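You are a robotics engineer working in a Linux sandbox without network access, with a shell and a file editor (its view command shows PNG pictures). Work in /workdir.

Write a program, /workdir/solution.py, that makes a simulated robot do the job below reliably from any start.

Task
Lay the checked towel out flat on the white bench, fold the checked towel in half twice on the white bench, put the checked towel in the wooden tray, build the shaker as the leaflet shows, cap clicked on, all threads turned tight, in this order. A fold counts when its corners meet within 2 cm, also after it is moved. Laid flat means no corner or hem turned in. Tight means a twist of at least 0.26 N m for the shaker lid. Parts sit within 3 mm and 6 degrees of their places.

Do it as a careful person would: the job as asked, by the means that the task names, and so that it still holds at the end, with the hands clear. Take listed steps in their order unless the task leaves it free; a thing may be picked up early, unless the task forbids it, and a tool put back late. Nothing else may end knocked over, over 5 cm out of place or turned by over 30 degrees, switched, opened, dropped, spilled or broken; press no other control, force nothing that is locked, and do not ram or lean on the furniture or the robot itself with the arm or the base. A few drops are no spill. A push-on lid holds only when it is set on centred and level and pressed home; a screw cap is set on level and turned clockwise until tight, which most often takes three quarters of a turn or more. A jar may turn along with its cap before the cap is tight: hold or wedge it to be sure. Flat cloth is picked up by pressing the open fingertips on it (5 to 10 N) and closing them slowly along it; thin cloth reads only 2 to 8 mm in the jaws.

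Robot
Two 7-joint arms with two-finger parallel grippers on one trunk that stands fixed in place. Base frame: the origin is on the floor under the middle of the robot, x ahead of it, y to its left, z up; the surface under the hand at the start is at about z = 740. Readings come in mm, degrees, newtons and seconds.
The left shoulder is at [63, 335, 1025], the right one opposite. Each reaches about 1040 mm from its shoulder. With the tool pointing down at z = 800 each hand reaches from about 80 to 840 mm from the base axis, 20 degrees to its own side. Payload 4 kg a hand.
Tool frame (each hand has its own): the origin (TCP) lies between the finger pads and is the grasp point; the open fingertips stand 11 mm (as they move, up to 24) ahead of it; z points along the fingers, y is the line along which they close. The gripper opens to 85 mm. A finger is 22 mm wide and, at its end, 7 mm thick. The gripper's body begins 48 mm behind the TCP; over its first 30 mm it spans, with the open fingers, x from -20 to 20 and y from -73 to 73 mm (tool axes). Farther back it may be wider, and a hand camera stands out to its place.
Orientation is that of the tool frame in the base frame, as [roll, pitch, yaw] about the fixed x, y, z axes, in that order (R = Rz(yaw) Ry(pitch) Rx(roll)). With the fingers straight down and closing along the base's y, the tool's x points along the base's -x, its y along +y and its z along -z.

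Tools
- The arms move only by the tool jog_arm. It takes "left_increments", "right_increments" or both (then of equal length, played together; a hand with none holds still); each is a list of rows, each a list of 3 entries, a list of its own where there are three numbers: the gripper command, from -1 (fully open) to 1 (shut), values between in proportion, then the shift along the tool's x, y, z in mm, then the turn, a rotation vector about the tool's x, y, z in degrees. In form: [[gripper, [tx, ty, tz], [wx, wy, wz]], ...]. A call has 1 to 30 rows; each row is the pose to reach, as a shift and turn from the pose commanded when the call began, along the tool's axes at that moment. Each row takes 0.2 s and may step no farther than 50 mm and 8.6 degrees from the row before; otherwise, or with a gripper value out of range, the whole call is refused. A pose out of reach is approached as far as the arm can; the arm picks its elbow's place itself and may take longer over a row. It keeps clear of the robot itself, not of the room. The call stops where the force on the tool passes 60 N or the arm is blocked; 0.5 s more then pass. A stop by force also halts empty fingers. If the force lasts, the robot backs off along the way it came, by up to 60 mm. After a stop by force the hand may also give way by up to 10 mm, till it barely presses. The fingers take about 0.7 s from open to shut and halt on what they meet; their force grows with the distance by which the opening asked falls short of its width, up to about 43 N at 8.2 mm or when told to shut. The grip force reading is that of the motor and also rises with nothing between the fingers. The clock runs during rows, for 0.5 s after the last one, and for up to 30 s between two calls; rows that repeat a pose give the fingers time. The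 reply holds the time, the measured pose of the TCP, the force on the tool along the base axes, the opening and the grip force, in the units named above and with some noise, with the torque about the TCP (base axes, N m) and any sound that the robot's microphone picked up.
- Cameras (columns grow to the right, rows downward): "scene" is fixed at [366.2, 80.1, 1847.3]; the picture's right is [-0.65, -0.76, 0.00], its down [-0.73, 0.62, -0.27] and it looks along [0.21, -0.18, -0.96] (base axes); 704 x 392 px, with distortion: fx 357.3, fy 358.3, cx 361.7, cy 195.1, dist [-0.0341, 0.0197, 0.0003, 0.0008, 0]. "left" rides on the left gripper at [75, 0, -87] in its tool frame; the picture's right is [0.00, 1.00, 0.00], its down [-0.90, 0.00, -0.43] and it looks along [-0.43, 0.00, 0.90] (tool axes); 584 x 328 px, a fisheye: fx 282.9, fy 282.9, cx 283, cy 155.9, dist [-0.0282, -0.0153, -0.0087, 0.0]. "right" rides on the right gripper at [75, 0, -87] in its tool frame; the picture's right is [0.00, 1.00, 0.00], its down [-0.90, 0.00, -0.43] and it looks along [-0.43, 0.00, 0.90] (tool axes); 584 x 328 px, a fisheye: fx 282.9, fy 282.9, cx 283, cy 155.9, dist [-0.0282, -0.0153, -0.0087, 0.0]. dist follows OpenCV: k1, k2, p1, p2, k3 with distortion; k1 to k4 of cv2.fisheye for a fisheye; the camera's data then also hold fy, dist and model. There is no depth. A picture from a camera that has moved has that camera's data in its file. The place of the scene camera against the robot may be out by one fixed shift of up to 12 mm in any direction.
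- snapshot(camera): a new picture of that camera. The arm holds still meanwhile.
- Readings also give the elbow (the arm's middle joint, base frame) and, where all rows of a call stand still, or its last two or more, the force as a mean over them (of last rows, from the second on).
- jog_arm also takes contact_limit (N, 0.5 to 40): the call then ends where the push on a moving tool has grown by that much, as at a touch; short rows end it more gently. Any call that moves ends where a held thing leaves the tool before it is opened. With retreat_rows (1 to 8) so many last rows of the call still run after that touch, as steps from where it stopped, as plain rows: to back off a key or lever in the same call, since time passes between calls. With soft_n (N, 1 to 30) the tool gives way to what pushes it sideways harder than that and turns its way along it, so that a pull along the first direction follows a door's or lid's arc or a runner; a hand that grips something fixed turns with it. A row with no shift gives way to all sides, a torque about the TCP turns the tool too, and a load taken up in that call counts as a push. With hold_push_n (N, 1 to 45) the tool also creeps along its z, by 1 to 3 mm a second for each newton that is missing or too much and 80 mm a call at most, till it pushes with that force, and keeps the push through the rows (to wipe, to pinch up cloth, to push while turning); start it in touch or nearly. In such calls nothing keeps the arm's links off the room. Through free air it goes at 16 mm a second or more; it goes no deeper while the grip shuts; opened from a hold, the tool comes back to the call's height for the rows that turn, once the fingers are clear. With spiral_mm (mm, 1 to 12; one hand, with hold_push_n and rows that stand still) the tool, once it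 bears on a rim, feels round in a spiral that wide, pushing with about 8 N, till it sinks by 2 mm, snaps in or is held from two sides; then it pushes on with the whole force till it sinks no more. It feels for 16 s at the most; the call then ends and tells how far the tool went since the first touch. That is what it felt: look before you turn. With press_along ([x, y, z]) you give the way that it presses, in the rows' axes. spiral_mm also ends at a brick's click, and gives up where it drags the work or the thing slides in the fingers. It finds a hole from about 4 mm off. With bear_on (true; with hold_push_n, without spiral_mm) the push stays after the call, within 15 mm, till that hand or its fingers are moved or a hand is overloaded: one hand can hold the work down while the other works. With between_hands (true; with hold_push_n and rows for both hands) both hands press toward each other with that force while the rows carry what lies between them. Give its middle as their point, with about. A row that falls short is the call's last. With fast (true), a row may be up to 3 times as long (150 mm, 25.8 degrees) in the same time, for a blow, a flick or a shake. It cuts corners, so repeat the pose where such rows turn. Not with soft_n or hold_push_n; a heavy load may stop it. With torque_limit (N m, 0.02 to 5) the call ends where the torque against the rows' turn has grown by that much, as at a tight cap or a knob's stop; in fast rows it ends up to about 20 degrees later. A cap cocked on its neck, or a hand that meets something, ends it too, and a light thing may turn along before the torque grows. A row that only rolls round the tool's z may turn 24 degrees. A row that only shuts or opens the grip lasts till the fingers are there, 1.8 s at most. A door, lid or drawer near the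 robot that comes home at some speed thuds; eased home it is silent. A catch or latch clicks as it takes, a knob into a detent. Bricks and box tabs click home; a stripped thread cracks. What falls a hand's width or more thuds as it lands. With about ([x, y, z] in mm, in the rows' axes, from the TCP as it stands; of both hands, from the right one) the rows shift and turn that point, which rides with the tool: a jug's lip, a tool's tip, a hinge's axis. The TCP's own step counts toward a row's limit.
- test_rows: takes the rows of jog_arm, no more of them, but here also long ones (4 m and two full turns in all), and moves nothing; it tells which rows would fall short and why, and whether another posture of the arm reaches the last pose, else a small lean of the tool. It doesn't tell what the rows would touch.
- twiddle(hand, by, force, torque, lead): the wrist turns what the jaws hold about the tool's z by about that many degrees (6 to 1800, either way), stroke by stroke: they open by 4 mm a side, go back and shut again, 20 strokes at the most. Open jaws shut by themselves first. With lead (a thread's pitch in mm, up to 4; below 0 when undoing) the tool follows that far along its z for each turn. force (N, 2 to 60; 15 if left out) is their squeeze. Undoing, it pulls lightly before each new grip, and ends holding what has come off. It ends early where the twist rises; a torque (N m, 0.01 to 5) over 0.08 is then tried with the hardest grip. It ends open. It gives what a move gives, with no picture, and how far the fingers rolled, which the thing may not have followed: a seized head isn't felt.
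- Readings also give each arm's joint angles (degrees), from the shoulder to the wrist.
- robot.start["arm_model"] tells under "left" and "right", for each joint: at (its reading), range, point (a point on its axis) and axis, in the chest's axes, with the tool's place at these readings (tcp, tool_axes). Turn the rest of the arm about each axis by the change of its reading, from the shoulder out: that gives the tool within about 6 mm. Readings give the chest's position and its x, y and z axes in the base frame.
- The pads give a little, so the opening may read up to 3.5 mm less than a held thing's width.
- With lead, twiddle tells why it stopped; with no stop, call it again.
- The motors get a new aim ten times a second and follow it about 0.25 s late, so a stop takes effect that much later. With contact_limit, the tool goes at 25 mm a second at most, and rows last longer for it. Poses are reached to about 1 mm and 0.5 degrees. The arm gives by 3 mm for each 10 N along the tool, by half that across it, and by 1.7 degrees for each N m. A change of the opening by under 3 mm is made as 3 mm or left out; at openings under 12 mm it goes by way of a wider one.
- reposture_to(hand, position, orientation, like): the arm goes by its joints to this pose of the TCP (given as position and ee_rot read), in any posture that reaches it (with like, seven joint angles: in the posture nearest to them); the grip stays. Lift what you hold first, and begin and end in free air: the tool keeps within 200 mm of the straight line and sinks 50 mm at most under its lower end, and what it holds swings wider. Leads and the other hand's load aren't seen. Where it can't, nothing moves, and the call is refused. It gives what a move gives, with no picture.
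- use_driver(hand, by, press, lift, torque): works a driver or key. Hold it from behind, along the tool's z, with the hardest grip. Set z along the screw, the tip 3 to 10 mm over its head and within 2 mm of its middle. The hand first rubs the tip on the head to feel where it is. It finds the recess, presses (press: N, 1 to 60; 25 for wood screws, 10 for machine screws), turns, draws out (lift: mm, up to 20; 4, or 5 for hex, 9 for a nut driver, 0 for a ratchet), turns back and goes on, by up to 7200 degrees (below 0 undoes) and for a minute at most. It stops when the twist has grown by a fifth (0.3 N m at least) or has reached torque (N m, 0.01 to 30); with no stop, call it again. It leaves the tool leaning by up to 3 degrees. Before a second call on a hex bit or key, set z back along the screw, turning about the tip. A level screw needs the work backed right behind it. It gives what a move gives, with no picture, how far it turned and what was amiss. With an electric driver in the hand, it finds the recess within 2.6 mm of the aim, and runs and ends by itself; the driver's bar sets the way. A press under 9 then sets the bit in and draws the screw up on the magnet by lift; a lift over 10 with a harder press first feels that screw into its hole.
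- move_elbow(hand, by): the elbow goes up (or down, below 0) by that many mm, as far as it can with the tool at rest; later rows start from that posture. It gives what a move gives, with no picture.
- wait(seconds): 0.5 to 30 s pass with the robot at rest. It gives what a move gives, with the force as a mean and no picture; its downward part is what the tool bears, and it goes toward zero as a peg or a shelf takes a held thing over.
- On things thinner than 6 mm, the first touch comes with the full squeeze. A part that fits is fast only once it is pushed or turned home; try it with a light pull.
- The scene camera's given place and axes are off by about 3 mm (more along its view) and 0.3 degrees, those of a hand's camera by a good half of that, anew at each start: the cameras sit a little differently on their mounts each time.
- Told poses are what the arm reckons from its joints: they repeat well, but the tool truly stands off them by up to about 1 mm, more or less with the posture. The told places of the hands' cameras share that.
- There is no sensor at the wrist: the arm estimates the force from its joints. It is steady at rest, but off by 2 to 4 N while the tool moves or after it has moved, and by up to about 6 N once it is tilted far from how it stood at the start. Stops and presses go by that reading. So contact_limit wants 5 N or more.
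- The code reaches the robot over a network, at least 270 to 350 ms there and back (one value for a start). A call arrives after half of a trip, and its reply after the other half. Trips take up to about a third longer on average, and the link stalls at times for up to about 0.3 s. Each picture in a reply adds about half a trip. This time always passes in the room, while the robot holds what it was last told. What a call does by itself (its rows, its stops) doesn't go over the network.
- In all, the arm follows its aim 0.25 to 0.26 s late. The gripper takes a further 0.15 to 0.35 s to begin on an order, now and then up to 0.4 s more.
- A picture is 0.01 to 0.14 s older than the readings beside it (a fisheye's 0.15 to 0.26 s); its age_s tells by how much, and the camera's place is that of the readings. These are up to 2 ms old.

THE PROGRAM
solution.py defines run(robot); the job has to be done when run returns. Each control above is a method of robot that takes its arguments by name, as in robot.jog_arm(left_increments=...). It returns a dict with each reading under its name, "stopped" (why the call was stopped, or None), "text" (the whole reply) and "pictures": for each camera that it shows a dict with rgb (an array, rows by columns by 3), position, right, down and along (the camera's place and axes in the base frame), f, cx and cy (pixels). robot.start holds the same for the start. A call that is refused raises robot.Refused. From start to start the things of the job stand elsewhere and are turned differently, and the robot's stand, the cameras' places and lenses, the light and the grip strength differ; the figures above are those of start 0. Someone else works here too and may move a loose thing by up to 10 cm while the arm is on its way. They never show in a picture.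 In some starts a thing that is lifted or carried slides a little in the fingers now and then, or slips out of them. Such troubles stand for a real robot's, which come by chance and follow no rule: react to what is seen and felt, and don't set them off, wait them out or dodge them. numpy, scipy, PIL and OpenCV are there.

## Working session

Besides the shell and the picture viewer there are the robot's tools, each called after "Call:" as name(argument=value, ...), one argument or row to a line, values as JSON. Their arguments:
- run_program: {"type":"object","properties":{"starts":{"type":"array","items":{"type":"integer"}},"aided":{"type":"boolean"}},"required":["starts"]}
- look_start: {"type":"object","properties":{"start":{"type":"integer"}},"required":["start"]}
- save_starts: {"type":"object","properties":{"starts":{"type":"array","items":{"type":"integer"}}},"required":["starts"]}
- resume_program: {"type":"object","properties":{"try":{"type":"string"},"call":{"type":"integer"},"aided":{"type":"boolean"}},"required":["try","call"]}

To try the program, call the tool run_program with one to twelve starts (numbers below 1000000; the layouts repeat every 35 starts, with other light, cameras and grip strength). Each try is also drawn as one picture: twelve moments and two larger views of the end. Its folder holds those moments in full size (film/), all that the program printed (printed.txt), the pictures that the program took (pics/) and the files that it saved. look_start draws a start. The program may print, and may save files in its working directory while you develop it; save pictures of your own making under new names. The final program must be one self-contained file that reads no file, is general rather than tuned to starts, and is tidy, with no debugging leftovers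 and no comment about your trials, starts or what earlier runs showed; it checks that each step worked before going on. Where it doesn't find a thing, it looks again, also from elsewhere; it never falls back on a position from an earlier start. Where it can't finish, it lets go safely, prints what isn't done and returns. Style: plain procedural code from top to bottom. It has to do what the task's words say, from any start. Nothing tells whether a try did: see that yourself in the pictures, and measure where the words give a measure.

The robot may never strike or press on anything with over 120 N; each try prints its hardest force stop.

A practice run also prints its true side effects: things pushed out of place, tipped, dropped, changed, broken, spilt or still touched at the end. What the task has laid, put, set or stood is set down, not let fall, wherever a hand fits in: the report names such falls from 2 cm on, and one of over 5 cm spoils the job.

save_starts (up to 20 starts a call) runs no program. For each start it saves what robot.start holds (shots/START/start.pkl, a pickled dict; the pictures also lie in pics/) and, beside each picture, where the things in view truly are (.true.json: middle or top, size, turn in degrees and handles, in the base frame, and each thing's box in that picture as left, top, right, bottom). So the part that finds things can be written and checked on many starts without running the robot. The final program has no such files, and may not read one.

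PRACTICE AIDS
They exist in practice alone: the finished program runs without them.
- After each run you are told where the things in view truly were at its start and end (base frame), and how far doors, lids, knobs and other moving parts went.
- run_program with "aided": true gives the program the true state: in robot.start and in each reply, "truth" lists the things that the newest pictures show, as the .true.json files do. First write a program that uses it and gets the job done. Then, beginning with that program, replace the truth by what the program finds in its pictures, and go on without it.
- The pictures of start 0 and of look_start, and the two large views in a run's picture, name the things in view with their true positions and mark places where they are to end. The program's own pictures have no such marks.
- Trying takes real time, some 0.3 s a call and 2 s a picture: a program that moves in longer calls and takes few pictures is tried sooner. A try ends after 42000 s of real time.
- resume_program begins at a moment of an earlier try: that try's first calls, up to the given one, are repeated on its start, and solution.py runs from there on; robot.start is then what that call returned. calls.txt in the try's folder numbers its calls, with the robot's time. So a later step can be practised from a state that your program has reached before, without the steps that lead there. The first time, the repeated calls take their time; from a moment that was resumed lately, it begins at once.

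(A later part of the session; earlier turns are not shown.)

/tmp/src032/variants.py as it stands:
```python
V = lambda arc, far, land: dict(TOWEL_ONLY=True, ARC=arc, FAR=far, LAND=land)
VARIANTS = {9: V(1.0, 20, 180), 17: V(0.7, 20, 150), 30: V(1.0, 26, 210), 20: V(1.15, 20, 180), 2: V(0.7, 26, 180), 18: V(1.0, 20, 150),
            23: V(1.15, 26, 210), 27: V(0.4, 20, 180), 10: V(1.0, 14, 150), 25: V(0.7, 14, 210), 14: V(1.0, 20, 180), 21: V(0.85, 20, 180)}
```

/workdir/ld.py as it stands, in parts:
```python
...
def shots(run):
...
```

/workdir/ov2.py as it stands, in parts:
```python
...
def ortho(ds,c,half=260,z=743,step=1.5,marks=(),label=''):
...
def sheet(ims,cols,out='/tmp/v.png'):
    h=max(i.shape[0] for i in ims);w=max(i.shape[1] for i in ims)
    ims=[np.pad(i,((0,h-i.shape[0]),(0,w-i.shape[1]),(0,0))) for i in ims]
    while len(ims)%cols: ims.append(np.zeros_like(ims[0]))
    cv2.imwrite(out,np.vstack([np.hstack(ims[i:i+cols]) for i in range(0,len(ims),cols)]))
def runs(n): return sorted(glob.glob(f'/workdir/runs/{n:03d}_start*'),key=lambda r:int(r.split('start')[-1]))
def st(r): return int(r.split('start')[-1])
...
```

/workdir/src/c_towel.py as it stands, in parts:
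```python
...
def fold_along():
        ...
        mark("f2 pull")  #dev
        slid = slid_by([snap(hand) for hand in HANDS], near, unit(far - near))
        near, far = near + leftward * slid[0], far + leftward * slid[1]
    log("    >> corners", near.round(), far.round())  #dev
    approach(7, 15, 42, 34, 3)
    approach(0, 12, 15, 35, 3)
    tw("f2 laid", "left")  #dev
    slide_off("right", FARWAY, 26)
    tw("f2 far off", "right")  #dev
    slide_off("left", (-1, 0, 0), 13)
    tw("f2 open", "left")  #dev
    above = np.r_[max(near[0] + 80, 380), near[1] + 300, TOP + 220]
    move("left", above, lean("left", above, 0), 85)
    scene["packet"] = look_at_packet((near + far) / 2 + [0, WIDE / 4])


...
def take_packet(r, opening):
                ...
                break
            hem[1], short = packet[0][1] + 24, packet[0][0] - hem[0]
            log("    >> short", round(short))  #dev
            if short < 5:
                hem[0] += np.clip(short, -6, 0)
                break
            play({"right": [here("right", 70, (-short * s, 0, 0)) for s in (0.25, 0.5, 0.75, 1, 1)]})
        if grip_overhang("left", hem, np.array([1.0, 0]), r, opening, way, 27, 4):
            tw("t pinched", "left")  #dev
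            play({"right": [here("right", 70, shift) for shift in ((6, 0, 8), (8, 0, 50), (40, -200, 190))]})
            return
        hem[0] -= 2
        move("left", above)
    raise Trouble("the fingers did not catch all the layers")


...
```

View /tmp/v.png

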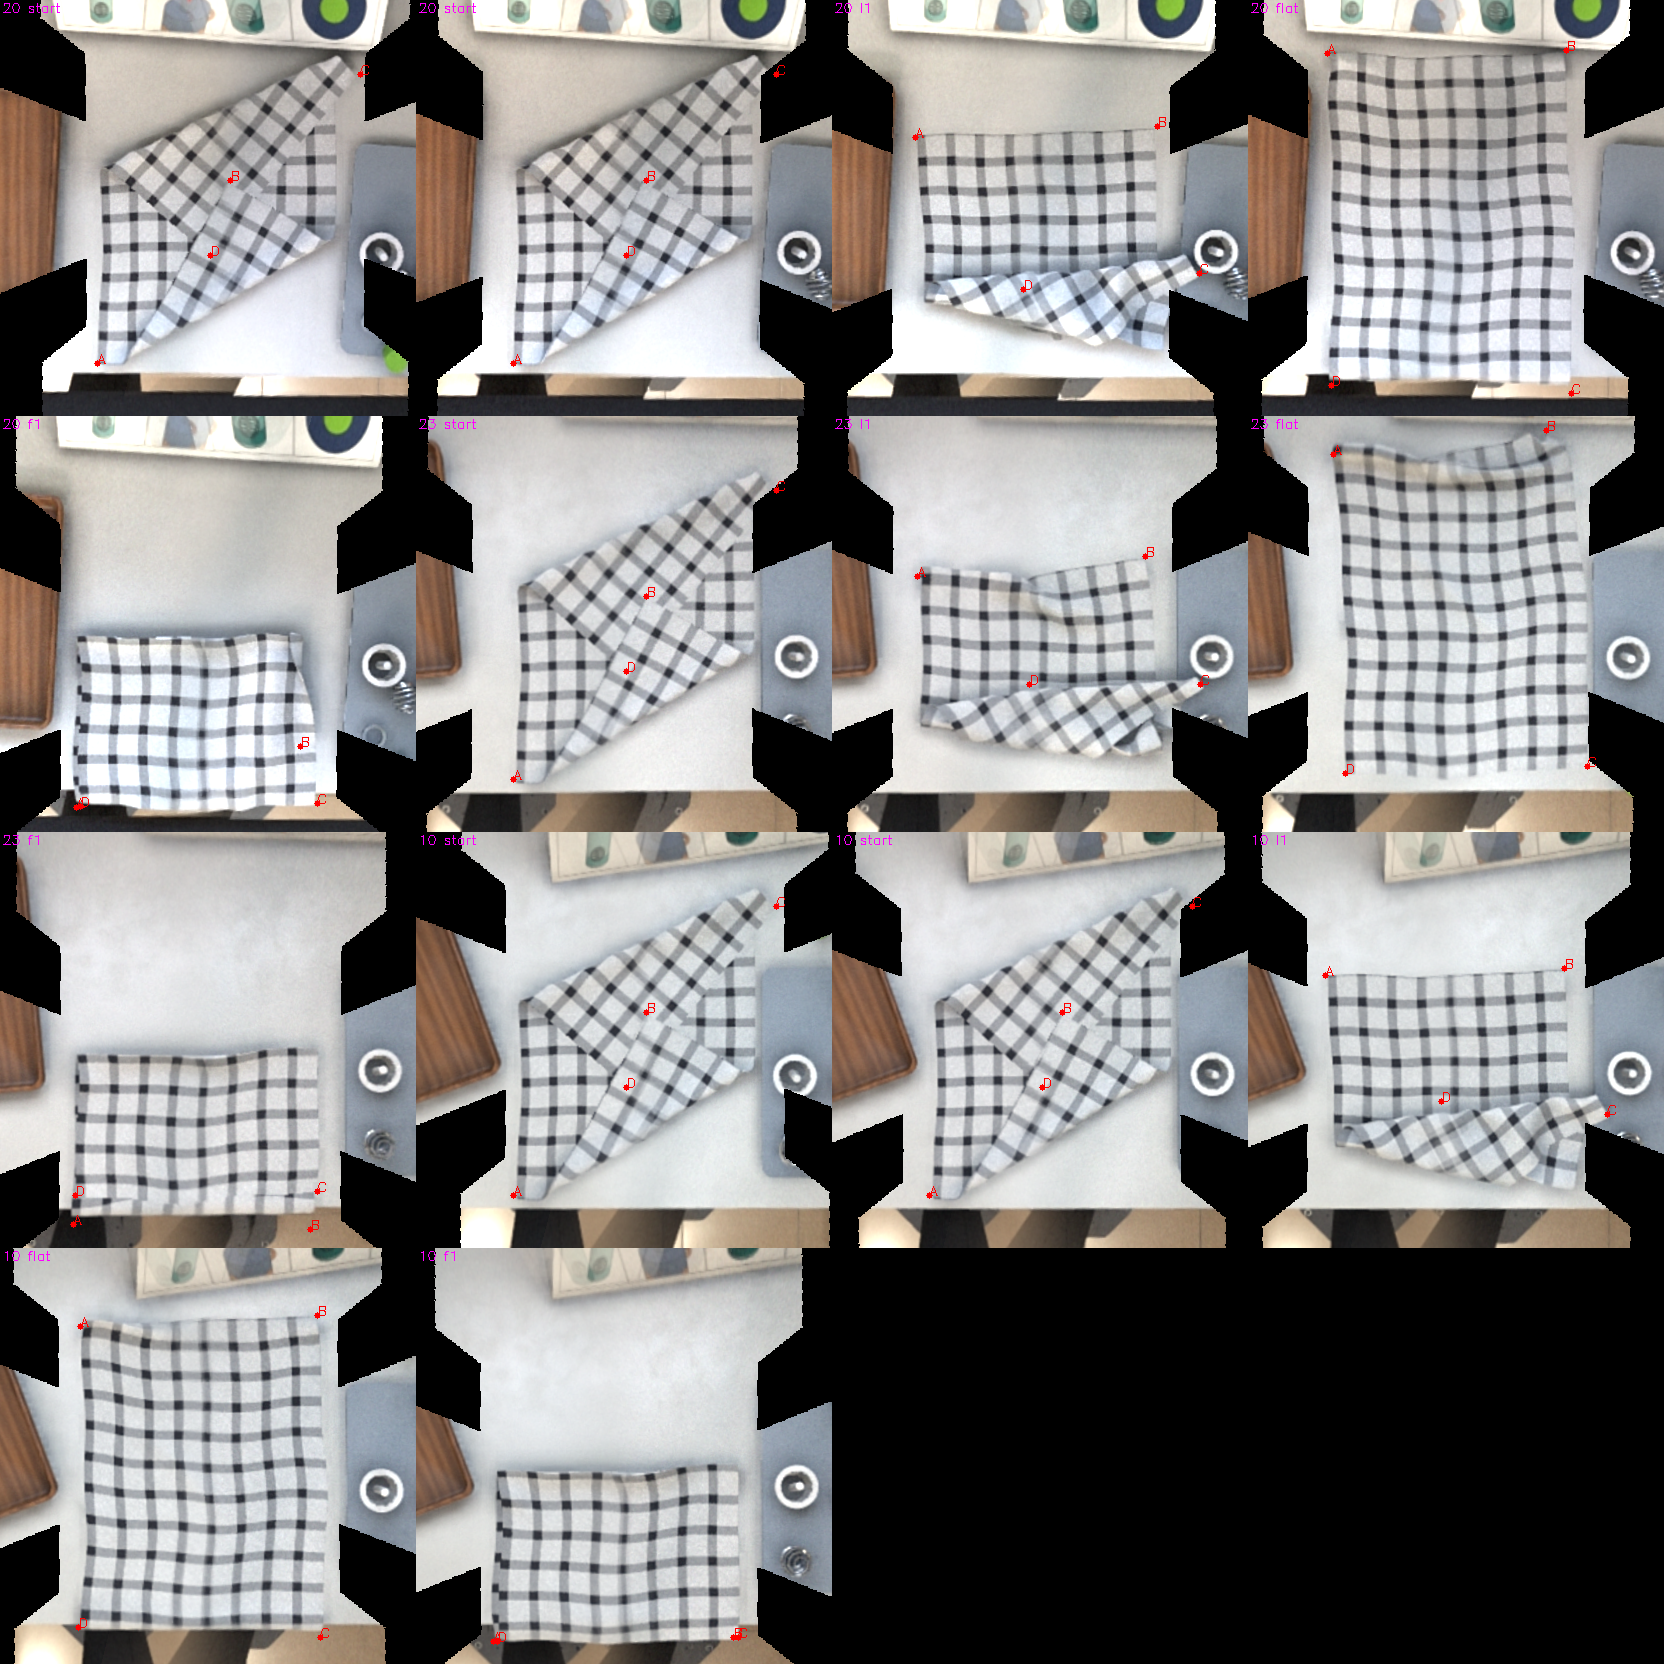

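```bash
cd /workdir; python3 - <<'E'
import sys;sys.path.insert(0,'/workdir')
from ov2 import *
ims=[]
for s in (10,11,17,18,21,27):
    r=f'/workdir/runs/033_start{s}';S=shots(r)
    d=[d for d in S if d['tag']=='packet'][0];c=d['T'][2,:2]+[115,65]
    ims.append(ortho([d],c,150,749,1.05,label=f'{s} packet'))
for t in ('f2 pull','f2 far off'):
  for s in (10,11,17,18,21,27):
    r=f'/workdir/runs/033_start{s}';S=shots(r)
    d=[d for d in S if d['tag']==t and d['cam']=='right'][-1];im=cv2.imread(d['f'])[40:,140:426].copy();cv2.putText(im,f'{s} {t}',(2,14),0,.5,(255,0,255),1);ims.append(im)
for t in ('under','t pinched'):
  for s in (10,11,17,18,21,27):
    r=f'/workdir/runs/033_start{s}';S=shots(r)
    k=[d for d in S if d['tag']==t]
    if s in(18,21) or not k: ims.append(ims[0]*0);continue
    d=k[-1];im=cv2.imread(d['f'])[40:,140:426].copy();cv2.putText(im,f'{s} {t}',(2,14),0,.5,(255,0,255),1);ims.append(im)
sheet(ims,6)
E
grep -h ">> packet" runs/033_start{18,21}/log.txt; sed -n '/t pushed/,$p' runs/033_start17/log.txt | grep -v "AT \|TR " | sed 's/ q \[.*\] \(el\)/ \1/' | head -16 | cut -c1-190;  tail -22 runs/033_start20/log.txt | grep -v "AT \|TR " | sed 's/ q \[.*\] \(el\)/ \1/' | head -8 | cut -c1-230
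```

```text
    >> packet [0 0 0 0 0 0 0 0]
    >> packet [0 0 0 0 0 0 0 0]
    >> packet [0 0 0 0 0 0 0 0]
    >> packet [0 0 0 0 0 0 0 0]
    >> packet [0 0 0 0 0 0 0 0]
    >> packet [0 0 0 0 0 0 0 0]
104 snap left 85.2 t pushed
   TW t pushed 104 [[204, -218, 746], [220, -227, 741], [220, -229, 742], [209, -218, 742]] 0.26 769.0
    >> packet [1 4 4 4 4 3 0 0]
    >> short 1
105 t 233.3 l [224.4, -190.4, 820.0] [-150, -4, -92] F [-0.2, 0.4, -0.2] gap 85.2 0.1 el [65, 38, 1328] take_packet/grip_overhang 
106 t 234.3 l [224.9, -195.3, 778.3] [-150, -4, -92] F [-0.6, 0.3, -0.4] gap 85.2 0.0 el [59, 13, 1301] take_packet/grip_overhang 
107 t 236.3 l [224.7, -198.7, 750.2] [-150, -4, -92] F [0.6, -0.1, -1.1] gap 85.2 0.0 el [54, -3, 1281] take_packet/grip_overhang 
108 t 238.4 l [255.2, -195.0, 777.6] [-150, -4, -92] F [-1.6, -0.4, -1.4] gap 85.2 0.0 el [77, 12, 1300] take_packet/grip_overhang 
109 snap left 85.2 under
   TW under 109 [[211, -219, 771], [222, -226, 751], [222, -228, 753], [213, -217, 764]] 0.26 776.0
110 t 241.5 l [219.1, -195.0, 771.6] [-149, -5, -92] F [2.5, 1.4, 6.2] gap 3.6 40.8 el [49, 9, 1296] take_packet/grip_overhang 
    >> overhang 3.6
111 snap left 3.6 t pinched
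   TW t pinched 111 [[232, -223, 777], [217, -228, 743], [217, -230, 745], [223, -219, 765]] 0.26 777.0
112 t 245.1 r [488.1, -391.1, 947.4] [180, 0, 0] F [-1.1, -1.3, 0.9] gap 70.5 0.1 el [224, -321, 1412] put_in_tray/take_packet 
113 t 248.9 l [402.3, -197.1, 1048.1] [180, -4, -90] F [-1.7, 0.8, -1.4] gap 2.7 40.8 el [264, 105, 1317] put_in_tray/sweep 
77 snap right 43.5 
   TW  77 [[219, 5, 772], [286, -266, 741], [221, -283, 741], [216, 4, 772]] 0.49 772.0
78 t 188.4 r [427.5, 17.6, 783.1] [178, 0, -2] F [1.5, -1.6, 0.6] gap 68.5 0.0 el [270, -117, 1321] let_go_safely/jaws 
79 t 190.2 r [426.9, 20.9, 882.9] [178, 0, -2] F [1.0, 1.5, -0.6] gap 68.7 0.0 el [236, -150, 1362] dev_run/let_go_safely 
80 t 192.0 l [310.4, 2.4, 770.9] [151, 14, -8] F [-8.6, 1.9, 1.3] gap 2.4 31.9 el [318, 205, 1332] dev_run/let_go_safely 
    !! left hand out of reach, approached as far as the arm can: row 5 (row 5: the arm would meet the other arm; short by 5.0 mm and 0.0 degrees)
81 t 193.1 l [311.2, 2.7, 771.0] [151, 13, -8] F [-8.0, -0.2, 0.5] gap 2.4 31.3 el [318, 205, 1332] dev_run/let_go_safely 
82 t 194.7 l [311.2, 2.2, 770.2] [151, 13, -8] F [-8.1, 0.6, -0.8] gap 27.6 0.2 el [319, 205, 1332] let_go_safely/jaws 
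```

View /tmp/v.png

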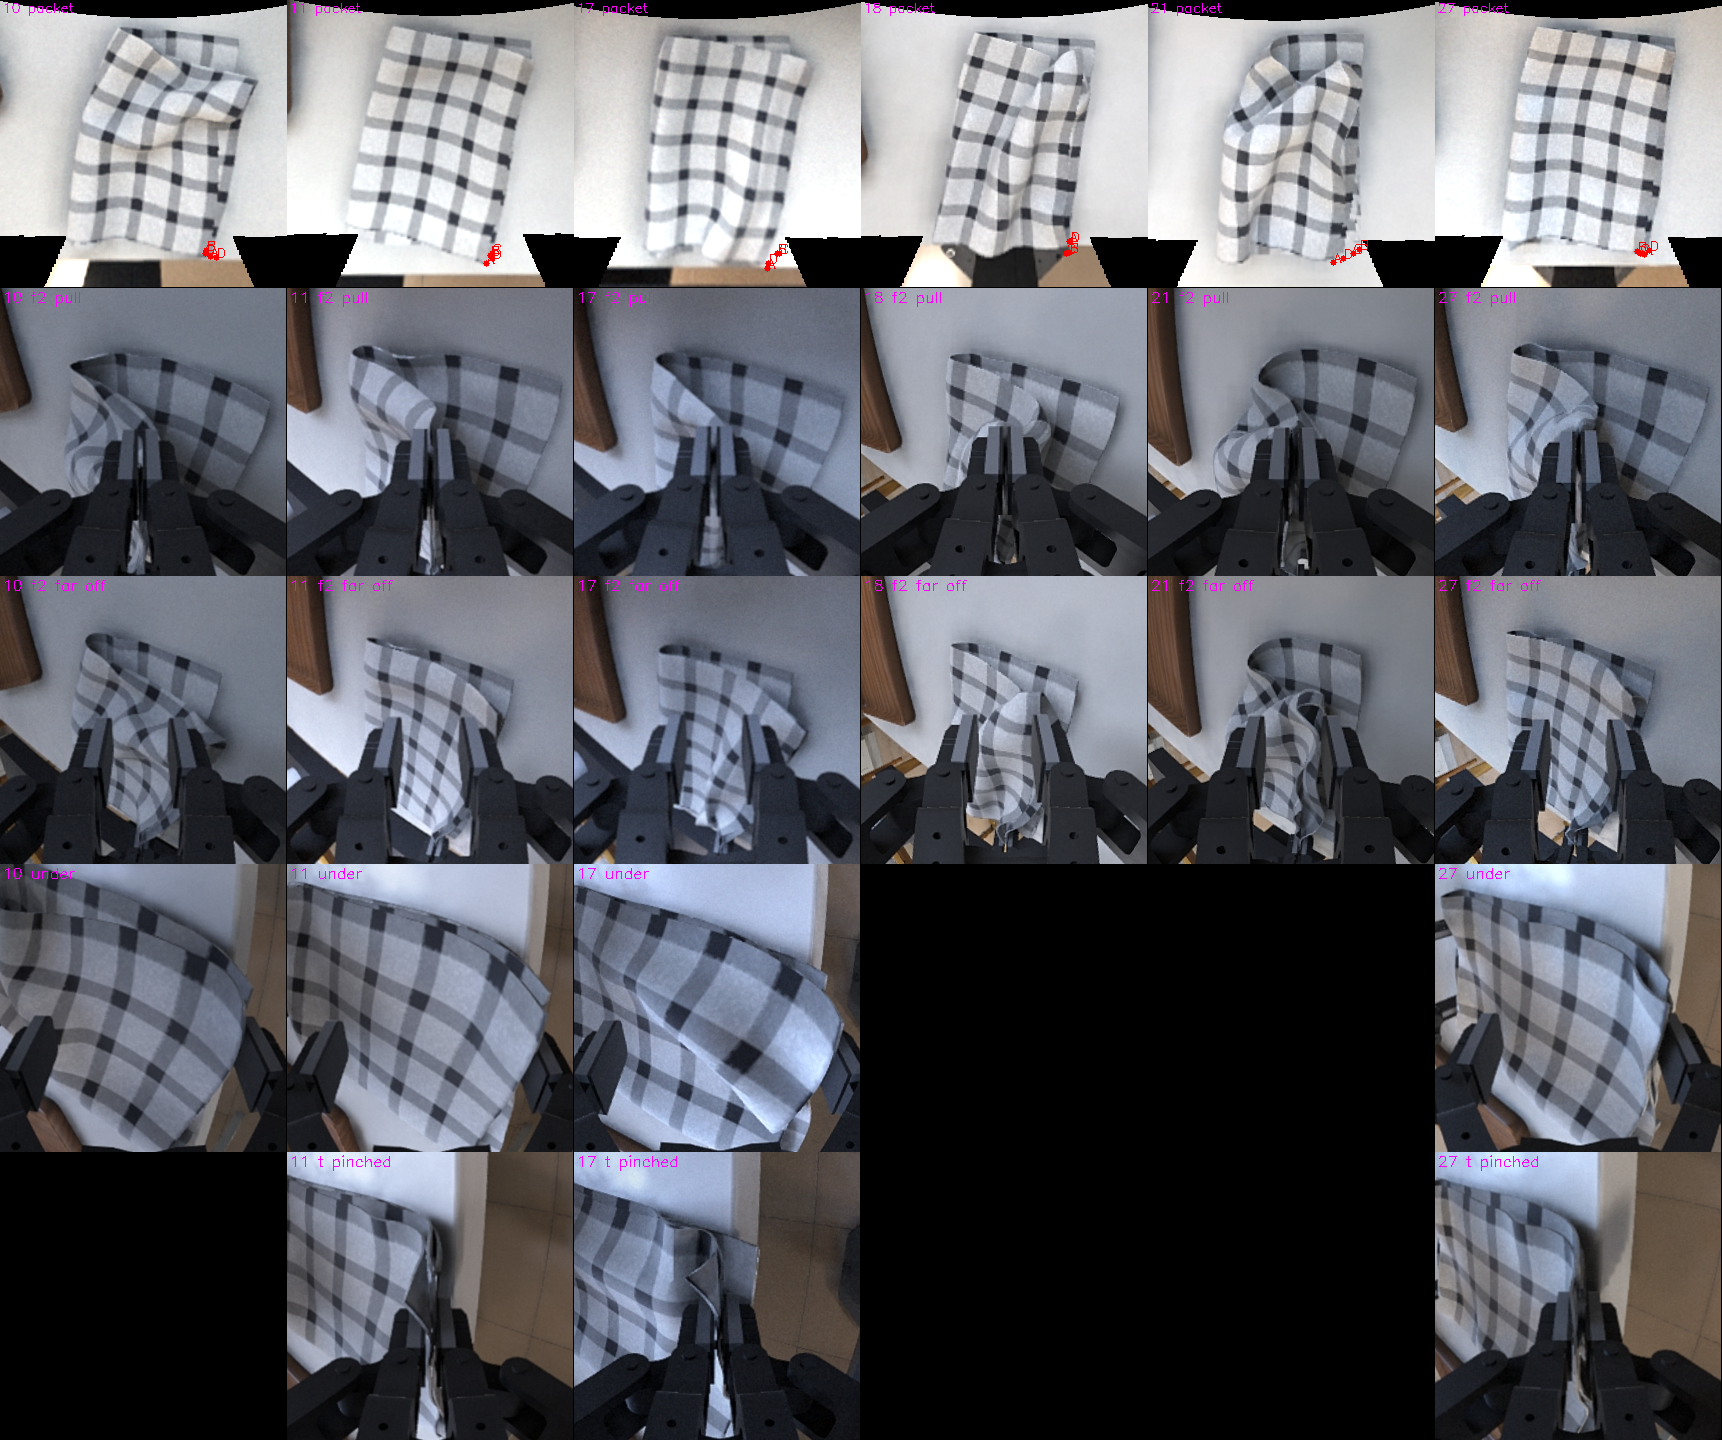

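```bash
cd /workdir; wc -l src/*.py; cat src/a_motion.py; cat src/z_dev.py; cat src/variants.py; cat build.py
```

```text
  229 src/a_motion.py
  347 src/b_eyes.py
  519 src/c_towel.py
  491 src/d_shaker.py
    5 src/variants.py
  139 src/z_dev.py
 1730 total
"""Lays the towel flat, folds it twice, puts it in the tray and builds the shaker. Units: mm, degrees, newtons."""
import math
import re

import cv2
import numpy as np
from scipy.optimize import least_squares, minimize
from scipy.spatial.transform import Rotation

TOP = 740.0
UP = np.array([0.0, 0.0, 1.0])
HANDS = ("left", "right")
SHOULDER = {"left": np.array([63.0, 335.0, 1025.0]), "right": np.array([63.0, -335.0, 1025.0])}
UPRIGHT = (0, 0, 0)

now = {}    # the robot, its last reply, what it has heard, and the opening last asked of each hand
aim = {}    # the yaw and tilt with which each hand carries the cloth
scene = {}  # what the cameras have found


class Trouble(Exception):
    """A step has not worked."""


# ---------------------------------------------------------------- geometry

def unit(v):
    return np.array(v, float) / np.linalg.norm(v)


def heading(angle):
    return np.array([math.cos(math.radians(angle)), math.sin(math.radians(angle)), 0.0])


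def bearing(v):
    return math.degrees(math.atan2(v[1], v[0]))


def left_of(v):
    return np.array([-v[1], v[0]])


def turn(vector):
    return Rotation.from_rotvec(np.asarray(vector, float), degrees=True).as_matrix()


def turn_vector(r):
    return Rotation.from_matrix(r).as_rotvec(degrees=True)


def down(yaw):
    """Fingers straight down, with the hand's camera on the side that yaw points to."""
    return turn(UP * yaw) @ np.diag([1.0, -1.0, -1.0])


def yaw_across(direction, near):
    """The yaw nearest to near at which the fingers close along this direction."""
    return (bearing(direction) - near) % 180 - 90 + near


def tip_reach(opening):
    """How far the fingertips stand ahead of the TCP."""
    return math.sqrt(57 ** 2 - (opening / 2 - 5.5) ** 2) - 33


def wrist_span(hand, p, r):
    return np.linalg.norm(p - 309.5 * r[:, 2] - SHOULDER[hand])


def lean(hand, p, yaw, tilt=UPRIGHT):
    """Fingers down and tilted as asked, leant further where the wrist would be too far from the shoulder or too near."""
    axis, r, angle = heading(bearing(p - SHOULDER[hand]) - 90), turn(tilt) @ down(yaw), 0.0
    while wrist_span(hand, p, turn(axis * angle) @ r) > 720 and angle < 75:
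        angle += 0.5
    while wrist_span(hand, p, turn(axis * angle) @ r) < 290 and angle > -45:
        angle -= 0.5
    return turn(axis * angle) @ r


def by_tips(hand, tips, yaw, tilt=UPRIGHT, opening=0):
    """The pose that has the point between the fingertips at tips."""
    r = lean(hand, tips + 24 * UP, yaw, tilt)
    return tips - tip_reach(opening) * r[:, 2], r, opening


def by_finger(point, r, opening, side):
    """The pose that has the tip of one finger at this point; the other lies to this side along the tool's y."""
    return point - r[:, 2] * tip_reach(opening) + side * r[:, 1] * opening / 2, r, opening


def rolled(hand, tips, roll):
    """Fingers closing sideways and pointing to the left by roll."""
    for pitch in np.arange(0, 30.5, 0.5):
        tilt = turn([roll, 0, 0]) @ turn([0, pitch, 0])
        r = tilt @ down(0)
        if wrist_span(hand, tips - 24 * r[:, 2], r) >= 296:
            break
    return lean(hand, tips + 24 * UP, 0, turn_vector(tilt))


def line(p0, r0, p, r, opening, step=45, count=1):
    """The poses along a straight way, in at least count rows."""
    w = turn_vector(r @ r0.T)
    count = max(count, math.ceil(np.linalg.norm(p - p0) / step), math.ceil(np.linalg.norm(w) / 7.5))
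    return [(p0 + (p - p0) * k / count, turn(w * k / count) @ r0, opening) for k in range(1, count + 1)]


def tool_pose(hand, angles):
    model = now["robot"].start["arm_model"][hand]
    r, p = np.eye(3), np.array(now["robot"].start["chest position"], float)
    for axis, point, at, angle in zip(model["axis"], model["point"], model["at"], angles):
        step = turn(unit(axis) * (angle - at))
        p, r = p + r @ (point - step @ point), r @ step
    return r @ model["tcp"] + p, r @ np.array(model["tool_axes"]).T


def upright_posture(hand, p, r):
    """Joint angles for this pose with the elbow up."""
    model = now["robot"].start["arm_model"][hand]
    limits = np.array(model["range"])

    def miss(angles):
        position, orientation = tool_pose(hand, angles)
        return np.r_[position - p, 5 * turn_vector(orientation @ r.T), 0.05 * angles[2]]
    best = None
    for roll in (0, 110, -110):
        first = [bearing(p - SHOULDER[hand]) * model["axis"][0][2], 25, 0, 85, 0, 70, roll]
        fit = least_squares(miss, first, bounds=(limits[:, 0] + 3, limits[:, 1] - 3), max_nfev=40)
        if best is None or fit.cost < best.cost - 0.1:
            best = fit
        if best.cost < 0.05:
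            break
    return best.x


# ---------------------------------------------------------------- readings and motion

def pos(hand):
    return np.array(now["reply"][hand + "_position"], float)


def rot(hand):
    return Rotation.from_euler("xyz", now["reply"][hand + "_ee_rot"], degrees=True).as_matrix()


def tip(hand, opening=0):
    return pos(hand) + tip_reach(opening) * rot(hand)[:, 2]


def gap(hand):
    return now["reply"][hand + "_finger_gap"]


def here(hand, opening, shift=(0, 0, 0)):
    return pos(hand) + shift, rot(hand), opening


def call(control, **arguments):
    """Runs one of the robot's controls, and gives the reason why it stopped, or an empty text."""
    now["reply"] = reply = getattr(now["robot"], control)(**arguments)
    log_reply(control, arguments, reply)  #dev
    now["heard"] += "".join(re.findall(r"heard:.*", reply["text"]))
    stopped = reply["stopped"] or ""
    if "blocked" in stopped or "passed its limit" in stopped:
        raise Trouble("an arm met something on its way")
    return stopped


def rows_to(hand, path):
    p0, r0 = pos(hand), rot(hand)
    return [[float(np.clip(1 - opening / 42.5, -1, 1)), (r0.T @ (p - p0)).tolist(), turn_vector(r0.T @ r).tolist()]
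            for p, r, opening in path]


def play(paths, **options):
    """Takes one hand or both through lists of (position, orientation, opening). Gives the reason for a stop."""
    fine = {hand: [here(hand, 0)] for hand in paths}
    for poses in zip(*paths.values()):
        count = max(len(line(*fine[hand][-1][:2], *pose, 48)) for hand, pose in zip(paths, poses))
        for hand, pose in zip(paths, poses):
            fine[hand] += line(*fine[hand][-1][:2], *pose, 48, count)
    stopped = call("jog_arm", **{hand + "_increments": rows_to(hand, path[1:31]) for hand, path in fine.items()}, **options)
    now.update({hand: path[:31][-1][2] for hand, path in fine.items()})
    done = int(re.search(r"row (\d+)|$", stopped)[1] or 30)
    still_held = "left the tool" in stopped and all(gap(hand) > 0.4 for hand in paths)
    rest = {hand: path[done + 1:] for hand, path in fine.items() if path[done + 1:]}
    if stopped and not still_held:
        return stopped
    return play(rest, **options) if rest else ""


def move(hand, p, r=None, opening=None, step=45, **options):
    r, opening = rot(hand) if r is None else r, now[hand] if opening is None else opening
    return play({hand: line(pos(hand), rot(hand), np.array(p, float), r, opening, step)}, **options)


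def glide(goals):
    """Straight ways for one hand or both, ending together."""
    play({hand: [goal] for hand, goal in goals.items()})


def swing(hand, p, r):
    """Goes to a pose by the joints, and ends with the elbow up."""
    p = np.array(p, float)
    try:
        call("reposture_to", hand=hand, position=p.tolist(), like=upright_posture(hand, p, r).tolist(),
             orientation=Rotation.from_matrix(r).as_euler("xyz", degrees=True).tolist())
    except now["robot"].Refused:
        log("    >> REFUSED swing", hand, p.round())  #dev
        move(hand, p, r)


def jaws(hand, opening):
    play({hand: [here(hand, opening)]})


def sink(hand, z, limit=6):
    """Goes gently down to this height. Tells whether it touched something on the way."""
    return "changed by" in move(hand, np.r_[pos(hand)[:2], z], step=2.5, contact_limit=limit)


def bear(paths, newtons, **options):
    """Presses with this force over and above what the hands read in free air."""
    idle = np.mean([now["reply"][hand + "_force"][2] for hand in paths])
    return play(paths, hold_push_n=float(np.clip(newtons + idle, max(4, newtons - 3), min(45, newtons + 8))), **options)


def downward(hand):
    return (-rot(hand)[2]).tolist()


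import time, traceback
LOG = open("log.txt", "w")
DEV = dict(n=0, pics=0, tag="", t0=time.time())
SHORT = {"wire mixing ball": "ball", "strainer": "strainer", "carry ring": "ring", "shaker lid": "lid", "spout cap": "cap", "shaker bottle": "bottle"}


class Cap(BaseException):
    pass


def log(*a):
    print(*a, file=LOG, flush=True)


def log_reply(control, arguments, reply):
    DEV["n"] += 1
    if reply["t"] > CAP:
        raise Cap()
    who = [f.name for f in traceback.extract_stack()[:-2] if f.name not in ("play", "move", "call")][-2:]
    for h in HANDS:
        if arguments.get("hand") == h or h + "_increments" in arguments:
            log(DEV["n"], "t", reply["t"], h[0], reply[h + "_position"], [round(v) for v in reply[h + "_ee_rot"]], "F", reply[h + "_force"], "gap", reply[h + "_finger_gap"], reply[h + "_finger_force"], "q", [round(v) for v in reply[h + "_joint angles"]], "el", [round(v) for v in reply[h + "_elbow"]], "/".join(who), reply["stopped"] or "")
    for text in reply["text"].split("\n"):
        if text and not text.startswith(("t:", "left_", "right_", "chest", "left joints allow", "right joints allow", "hardest", "stops so far", "stopped")):
            log("    !!", text)


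def mark(tag):
    DEV["tag"] = tag


def log_snap(hand, reply):
    DEV["n"] += 1
    log(DEV["n"], "snap", hand, gap(hand), DEV["tag"])
    for t in reply.get("truth", []):
        if t["name"] == "checked towel":
            log("   TW", DEV["tag"], DEV["n"], [[int(a) for a in c] for c in t["own_corners"]], t["lies_open"], t["top_z"])
        elif t["name"] in SHORT:
            log("   AT", SHORT[t["name"]], t["centre"], t["tilt"], t["yaw"], t["foot_top_z"])
        elif t["name"] == "linen tray":
            log("   TR", t["top"], t["yaw"] + 90)


def tw(tag, hand):
    mark(tag)
    snap(hand)
    mark("")


def which(robot):
    st = robot.start
    v = np.array(st["left_position"][:2] + st["right_position"][:2] + list(st["pictures"]["scene"]["position"]) + list(st["pictures"]["right"]["position"]) + list(st["pictures"]["left"]["position"]))
    s = min(TAB, key=lambda s: np.linalg.norm(np.array(TAB[s]) - v))
    return s if np.linalg.norm(np.array(TAB[s]) - v) < 2 else None


def dump_towel():
    p = np.array([scene["edge"] + 200, scene["middle"][1] - 280, 1000])
    rise(); swing("right", p, lean("right", p, 0))
    p = np.r_[scene["middle"] + [0, 100], 1000]
    move("left", np.r_[max(pos("left")[0], 380), pos("left")[1], 960]); swing("left", p, lean("left", p, -90)); jaws("left", 85)
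    outline = towel_outline([snap("left")], scene["middle"], 330)
    if outline is not None and outline.mean(0)[1] < tray_rim(0, 500):
        c = outline[np.linalg.norm(outline - outline.mean(0), axis=1).argmin()]
        pinch({"left": (c, -90)}, 60)
        sweep({"left": np.r_[c, 1130]}, 9)
        sweep({"left": np.r_[scene["tray"][0] + [0, 60], 1130]}, 9)
        sweep({"left": np.r_[scene["tray"][0] + [0, 40], 830]}, 8)
        let_go(["left"], 50, 160)


def trials(name, offsets):
    grip = None
    for off in offsets:
        if grip is None:
            grip = grasp(name)
            if not bring(name, grip, scene["work"]):
                grip = None
                continue
        work = scene["work"]
        scene["work"] = work + off
        ok = seat(name, grip)
        scene["work"] = work
        log("    >> TRIAL", name, off, ok)
        if ok:
            z = TOP + SEATS[name][0] + grip[2] + 0.3
            play({"right": [(np.r_[work + grip[:2], z], rot("right"), 72)] * 4 + [(np.r_[work + grip[:2], z], rot("right"), 0)] * 5})
            if off is offsets[-1]:
                jaws("right", 72); rise(); del loose[name]
                return
            move("right", pos("right") + 45 * UP, step=10)
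        else:
            rise(TOP + 190 + grip[2])
            set_down(name, grip, side_place())
            grip = None


def trial_run(v):
    stand_bottle()
    fit("strainer", set_on)
    true_up_camera()
    for name in ("ring", "lid"):
        if v.get(name):
            trials(name, v[name])


def dev_run(steps):
    s = which(now["robot"])
    v = VARIANTS.get(s, {})
    globals().update(v)
    log("    >> variant", s, v)
    try:
        try:
            if v.get("SKIP"):
                make_room(find_scene())
                raise Trouble("skipped")
            for name, step in steps[:4]:
                log("    >> STEP", name, now["reply"]["t"])
                step()
        except Trouble as e:
            log("    !! TROUBLE", e, [f.name for f in traceback.extract_tb(e.__traceback__)])
            print("TROUBLE", e)
            if not v.get("SKIP"):
                tw("trouble", "left"); snap("right")
                let_go_safely()
            if not TOWEL_ONLY:
                dump_towel()
        if not TOWEL_ONLY:
            log("    >> STEP shaker", now["reply"]["t"])
            trial_run(v) if v.get("ring") or v.get("lid") else build_shaker()
        log("    >> STEP end", now["reply"]["t"])
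    except Cap:
        log("    !! CAP")
    except Exception as e:
        log("    !! EXC", traceback.format_exc())
        print("EXC", traceback.format_exc().split("\n")[-2][:100])
        let_go_safely()
CAP = 1e9
TOWEL_ONLY = False
V = lambda **k: dict(TOWEL_ONLY=True, CAP=300, **k)
S = dict(SKIP=True, CAP=470)
VARIANTS = {17: V(), 20: V(), 10: V(), 11: V(), 23: V(), 27: V(), 21: V(), 18: V(), 3: S, 13: S, 29: S, 16: S}
import sys,re
src=''.join(open('/workdir/src/'+f).read() for f in('a_motion.py','b_eyes.py','c_towel.py','d_shaker.py'))
if sys.argv[1]=='dev':
    src+=open('/workdir/src/z_dev.py').read()+'\n\n'+open('/workdir/which.py').readline()+open('/workdir/src/variants.py').read()
else:
    src=''.join(l for l in src.splitlines(True) if not l.rstrip().endswith('#dev'))
open(sys.argv[2] if len(sys.argv)>2 else '/workdir/solution.py','w').write(src)
```

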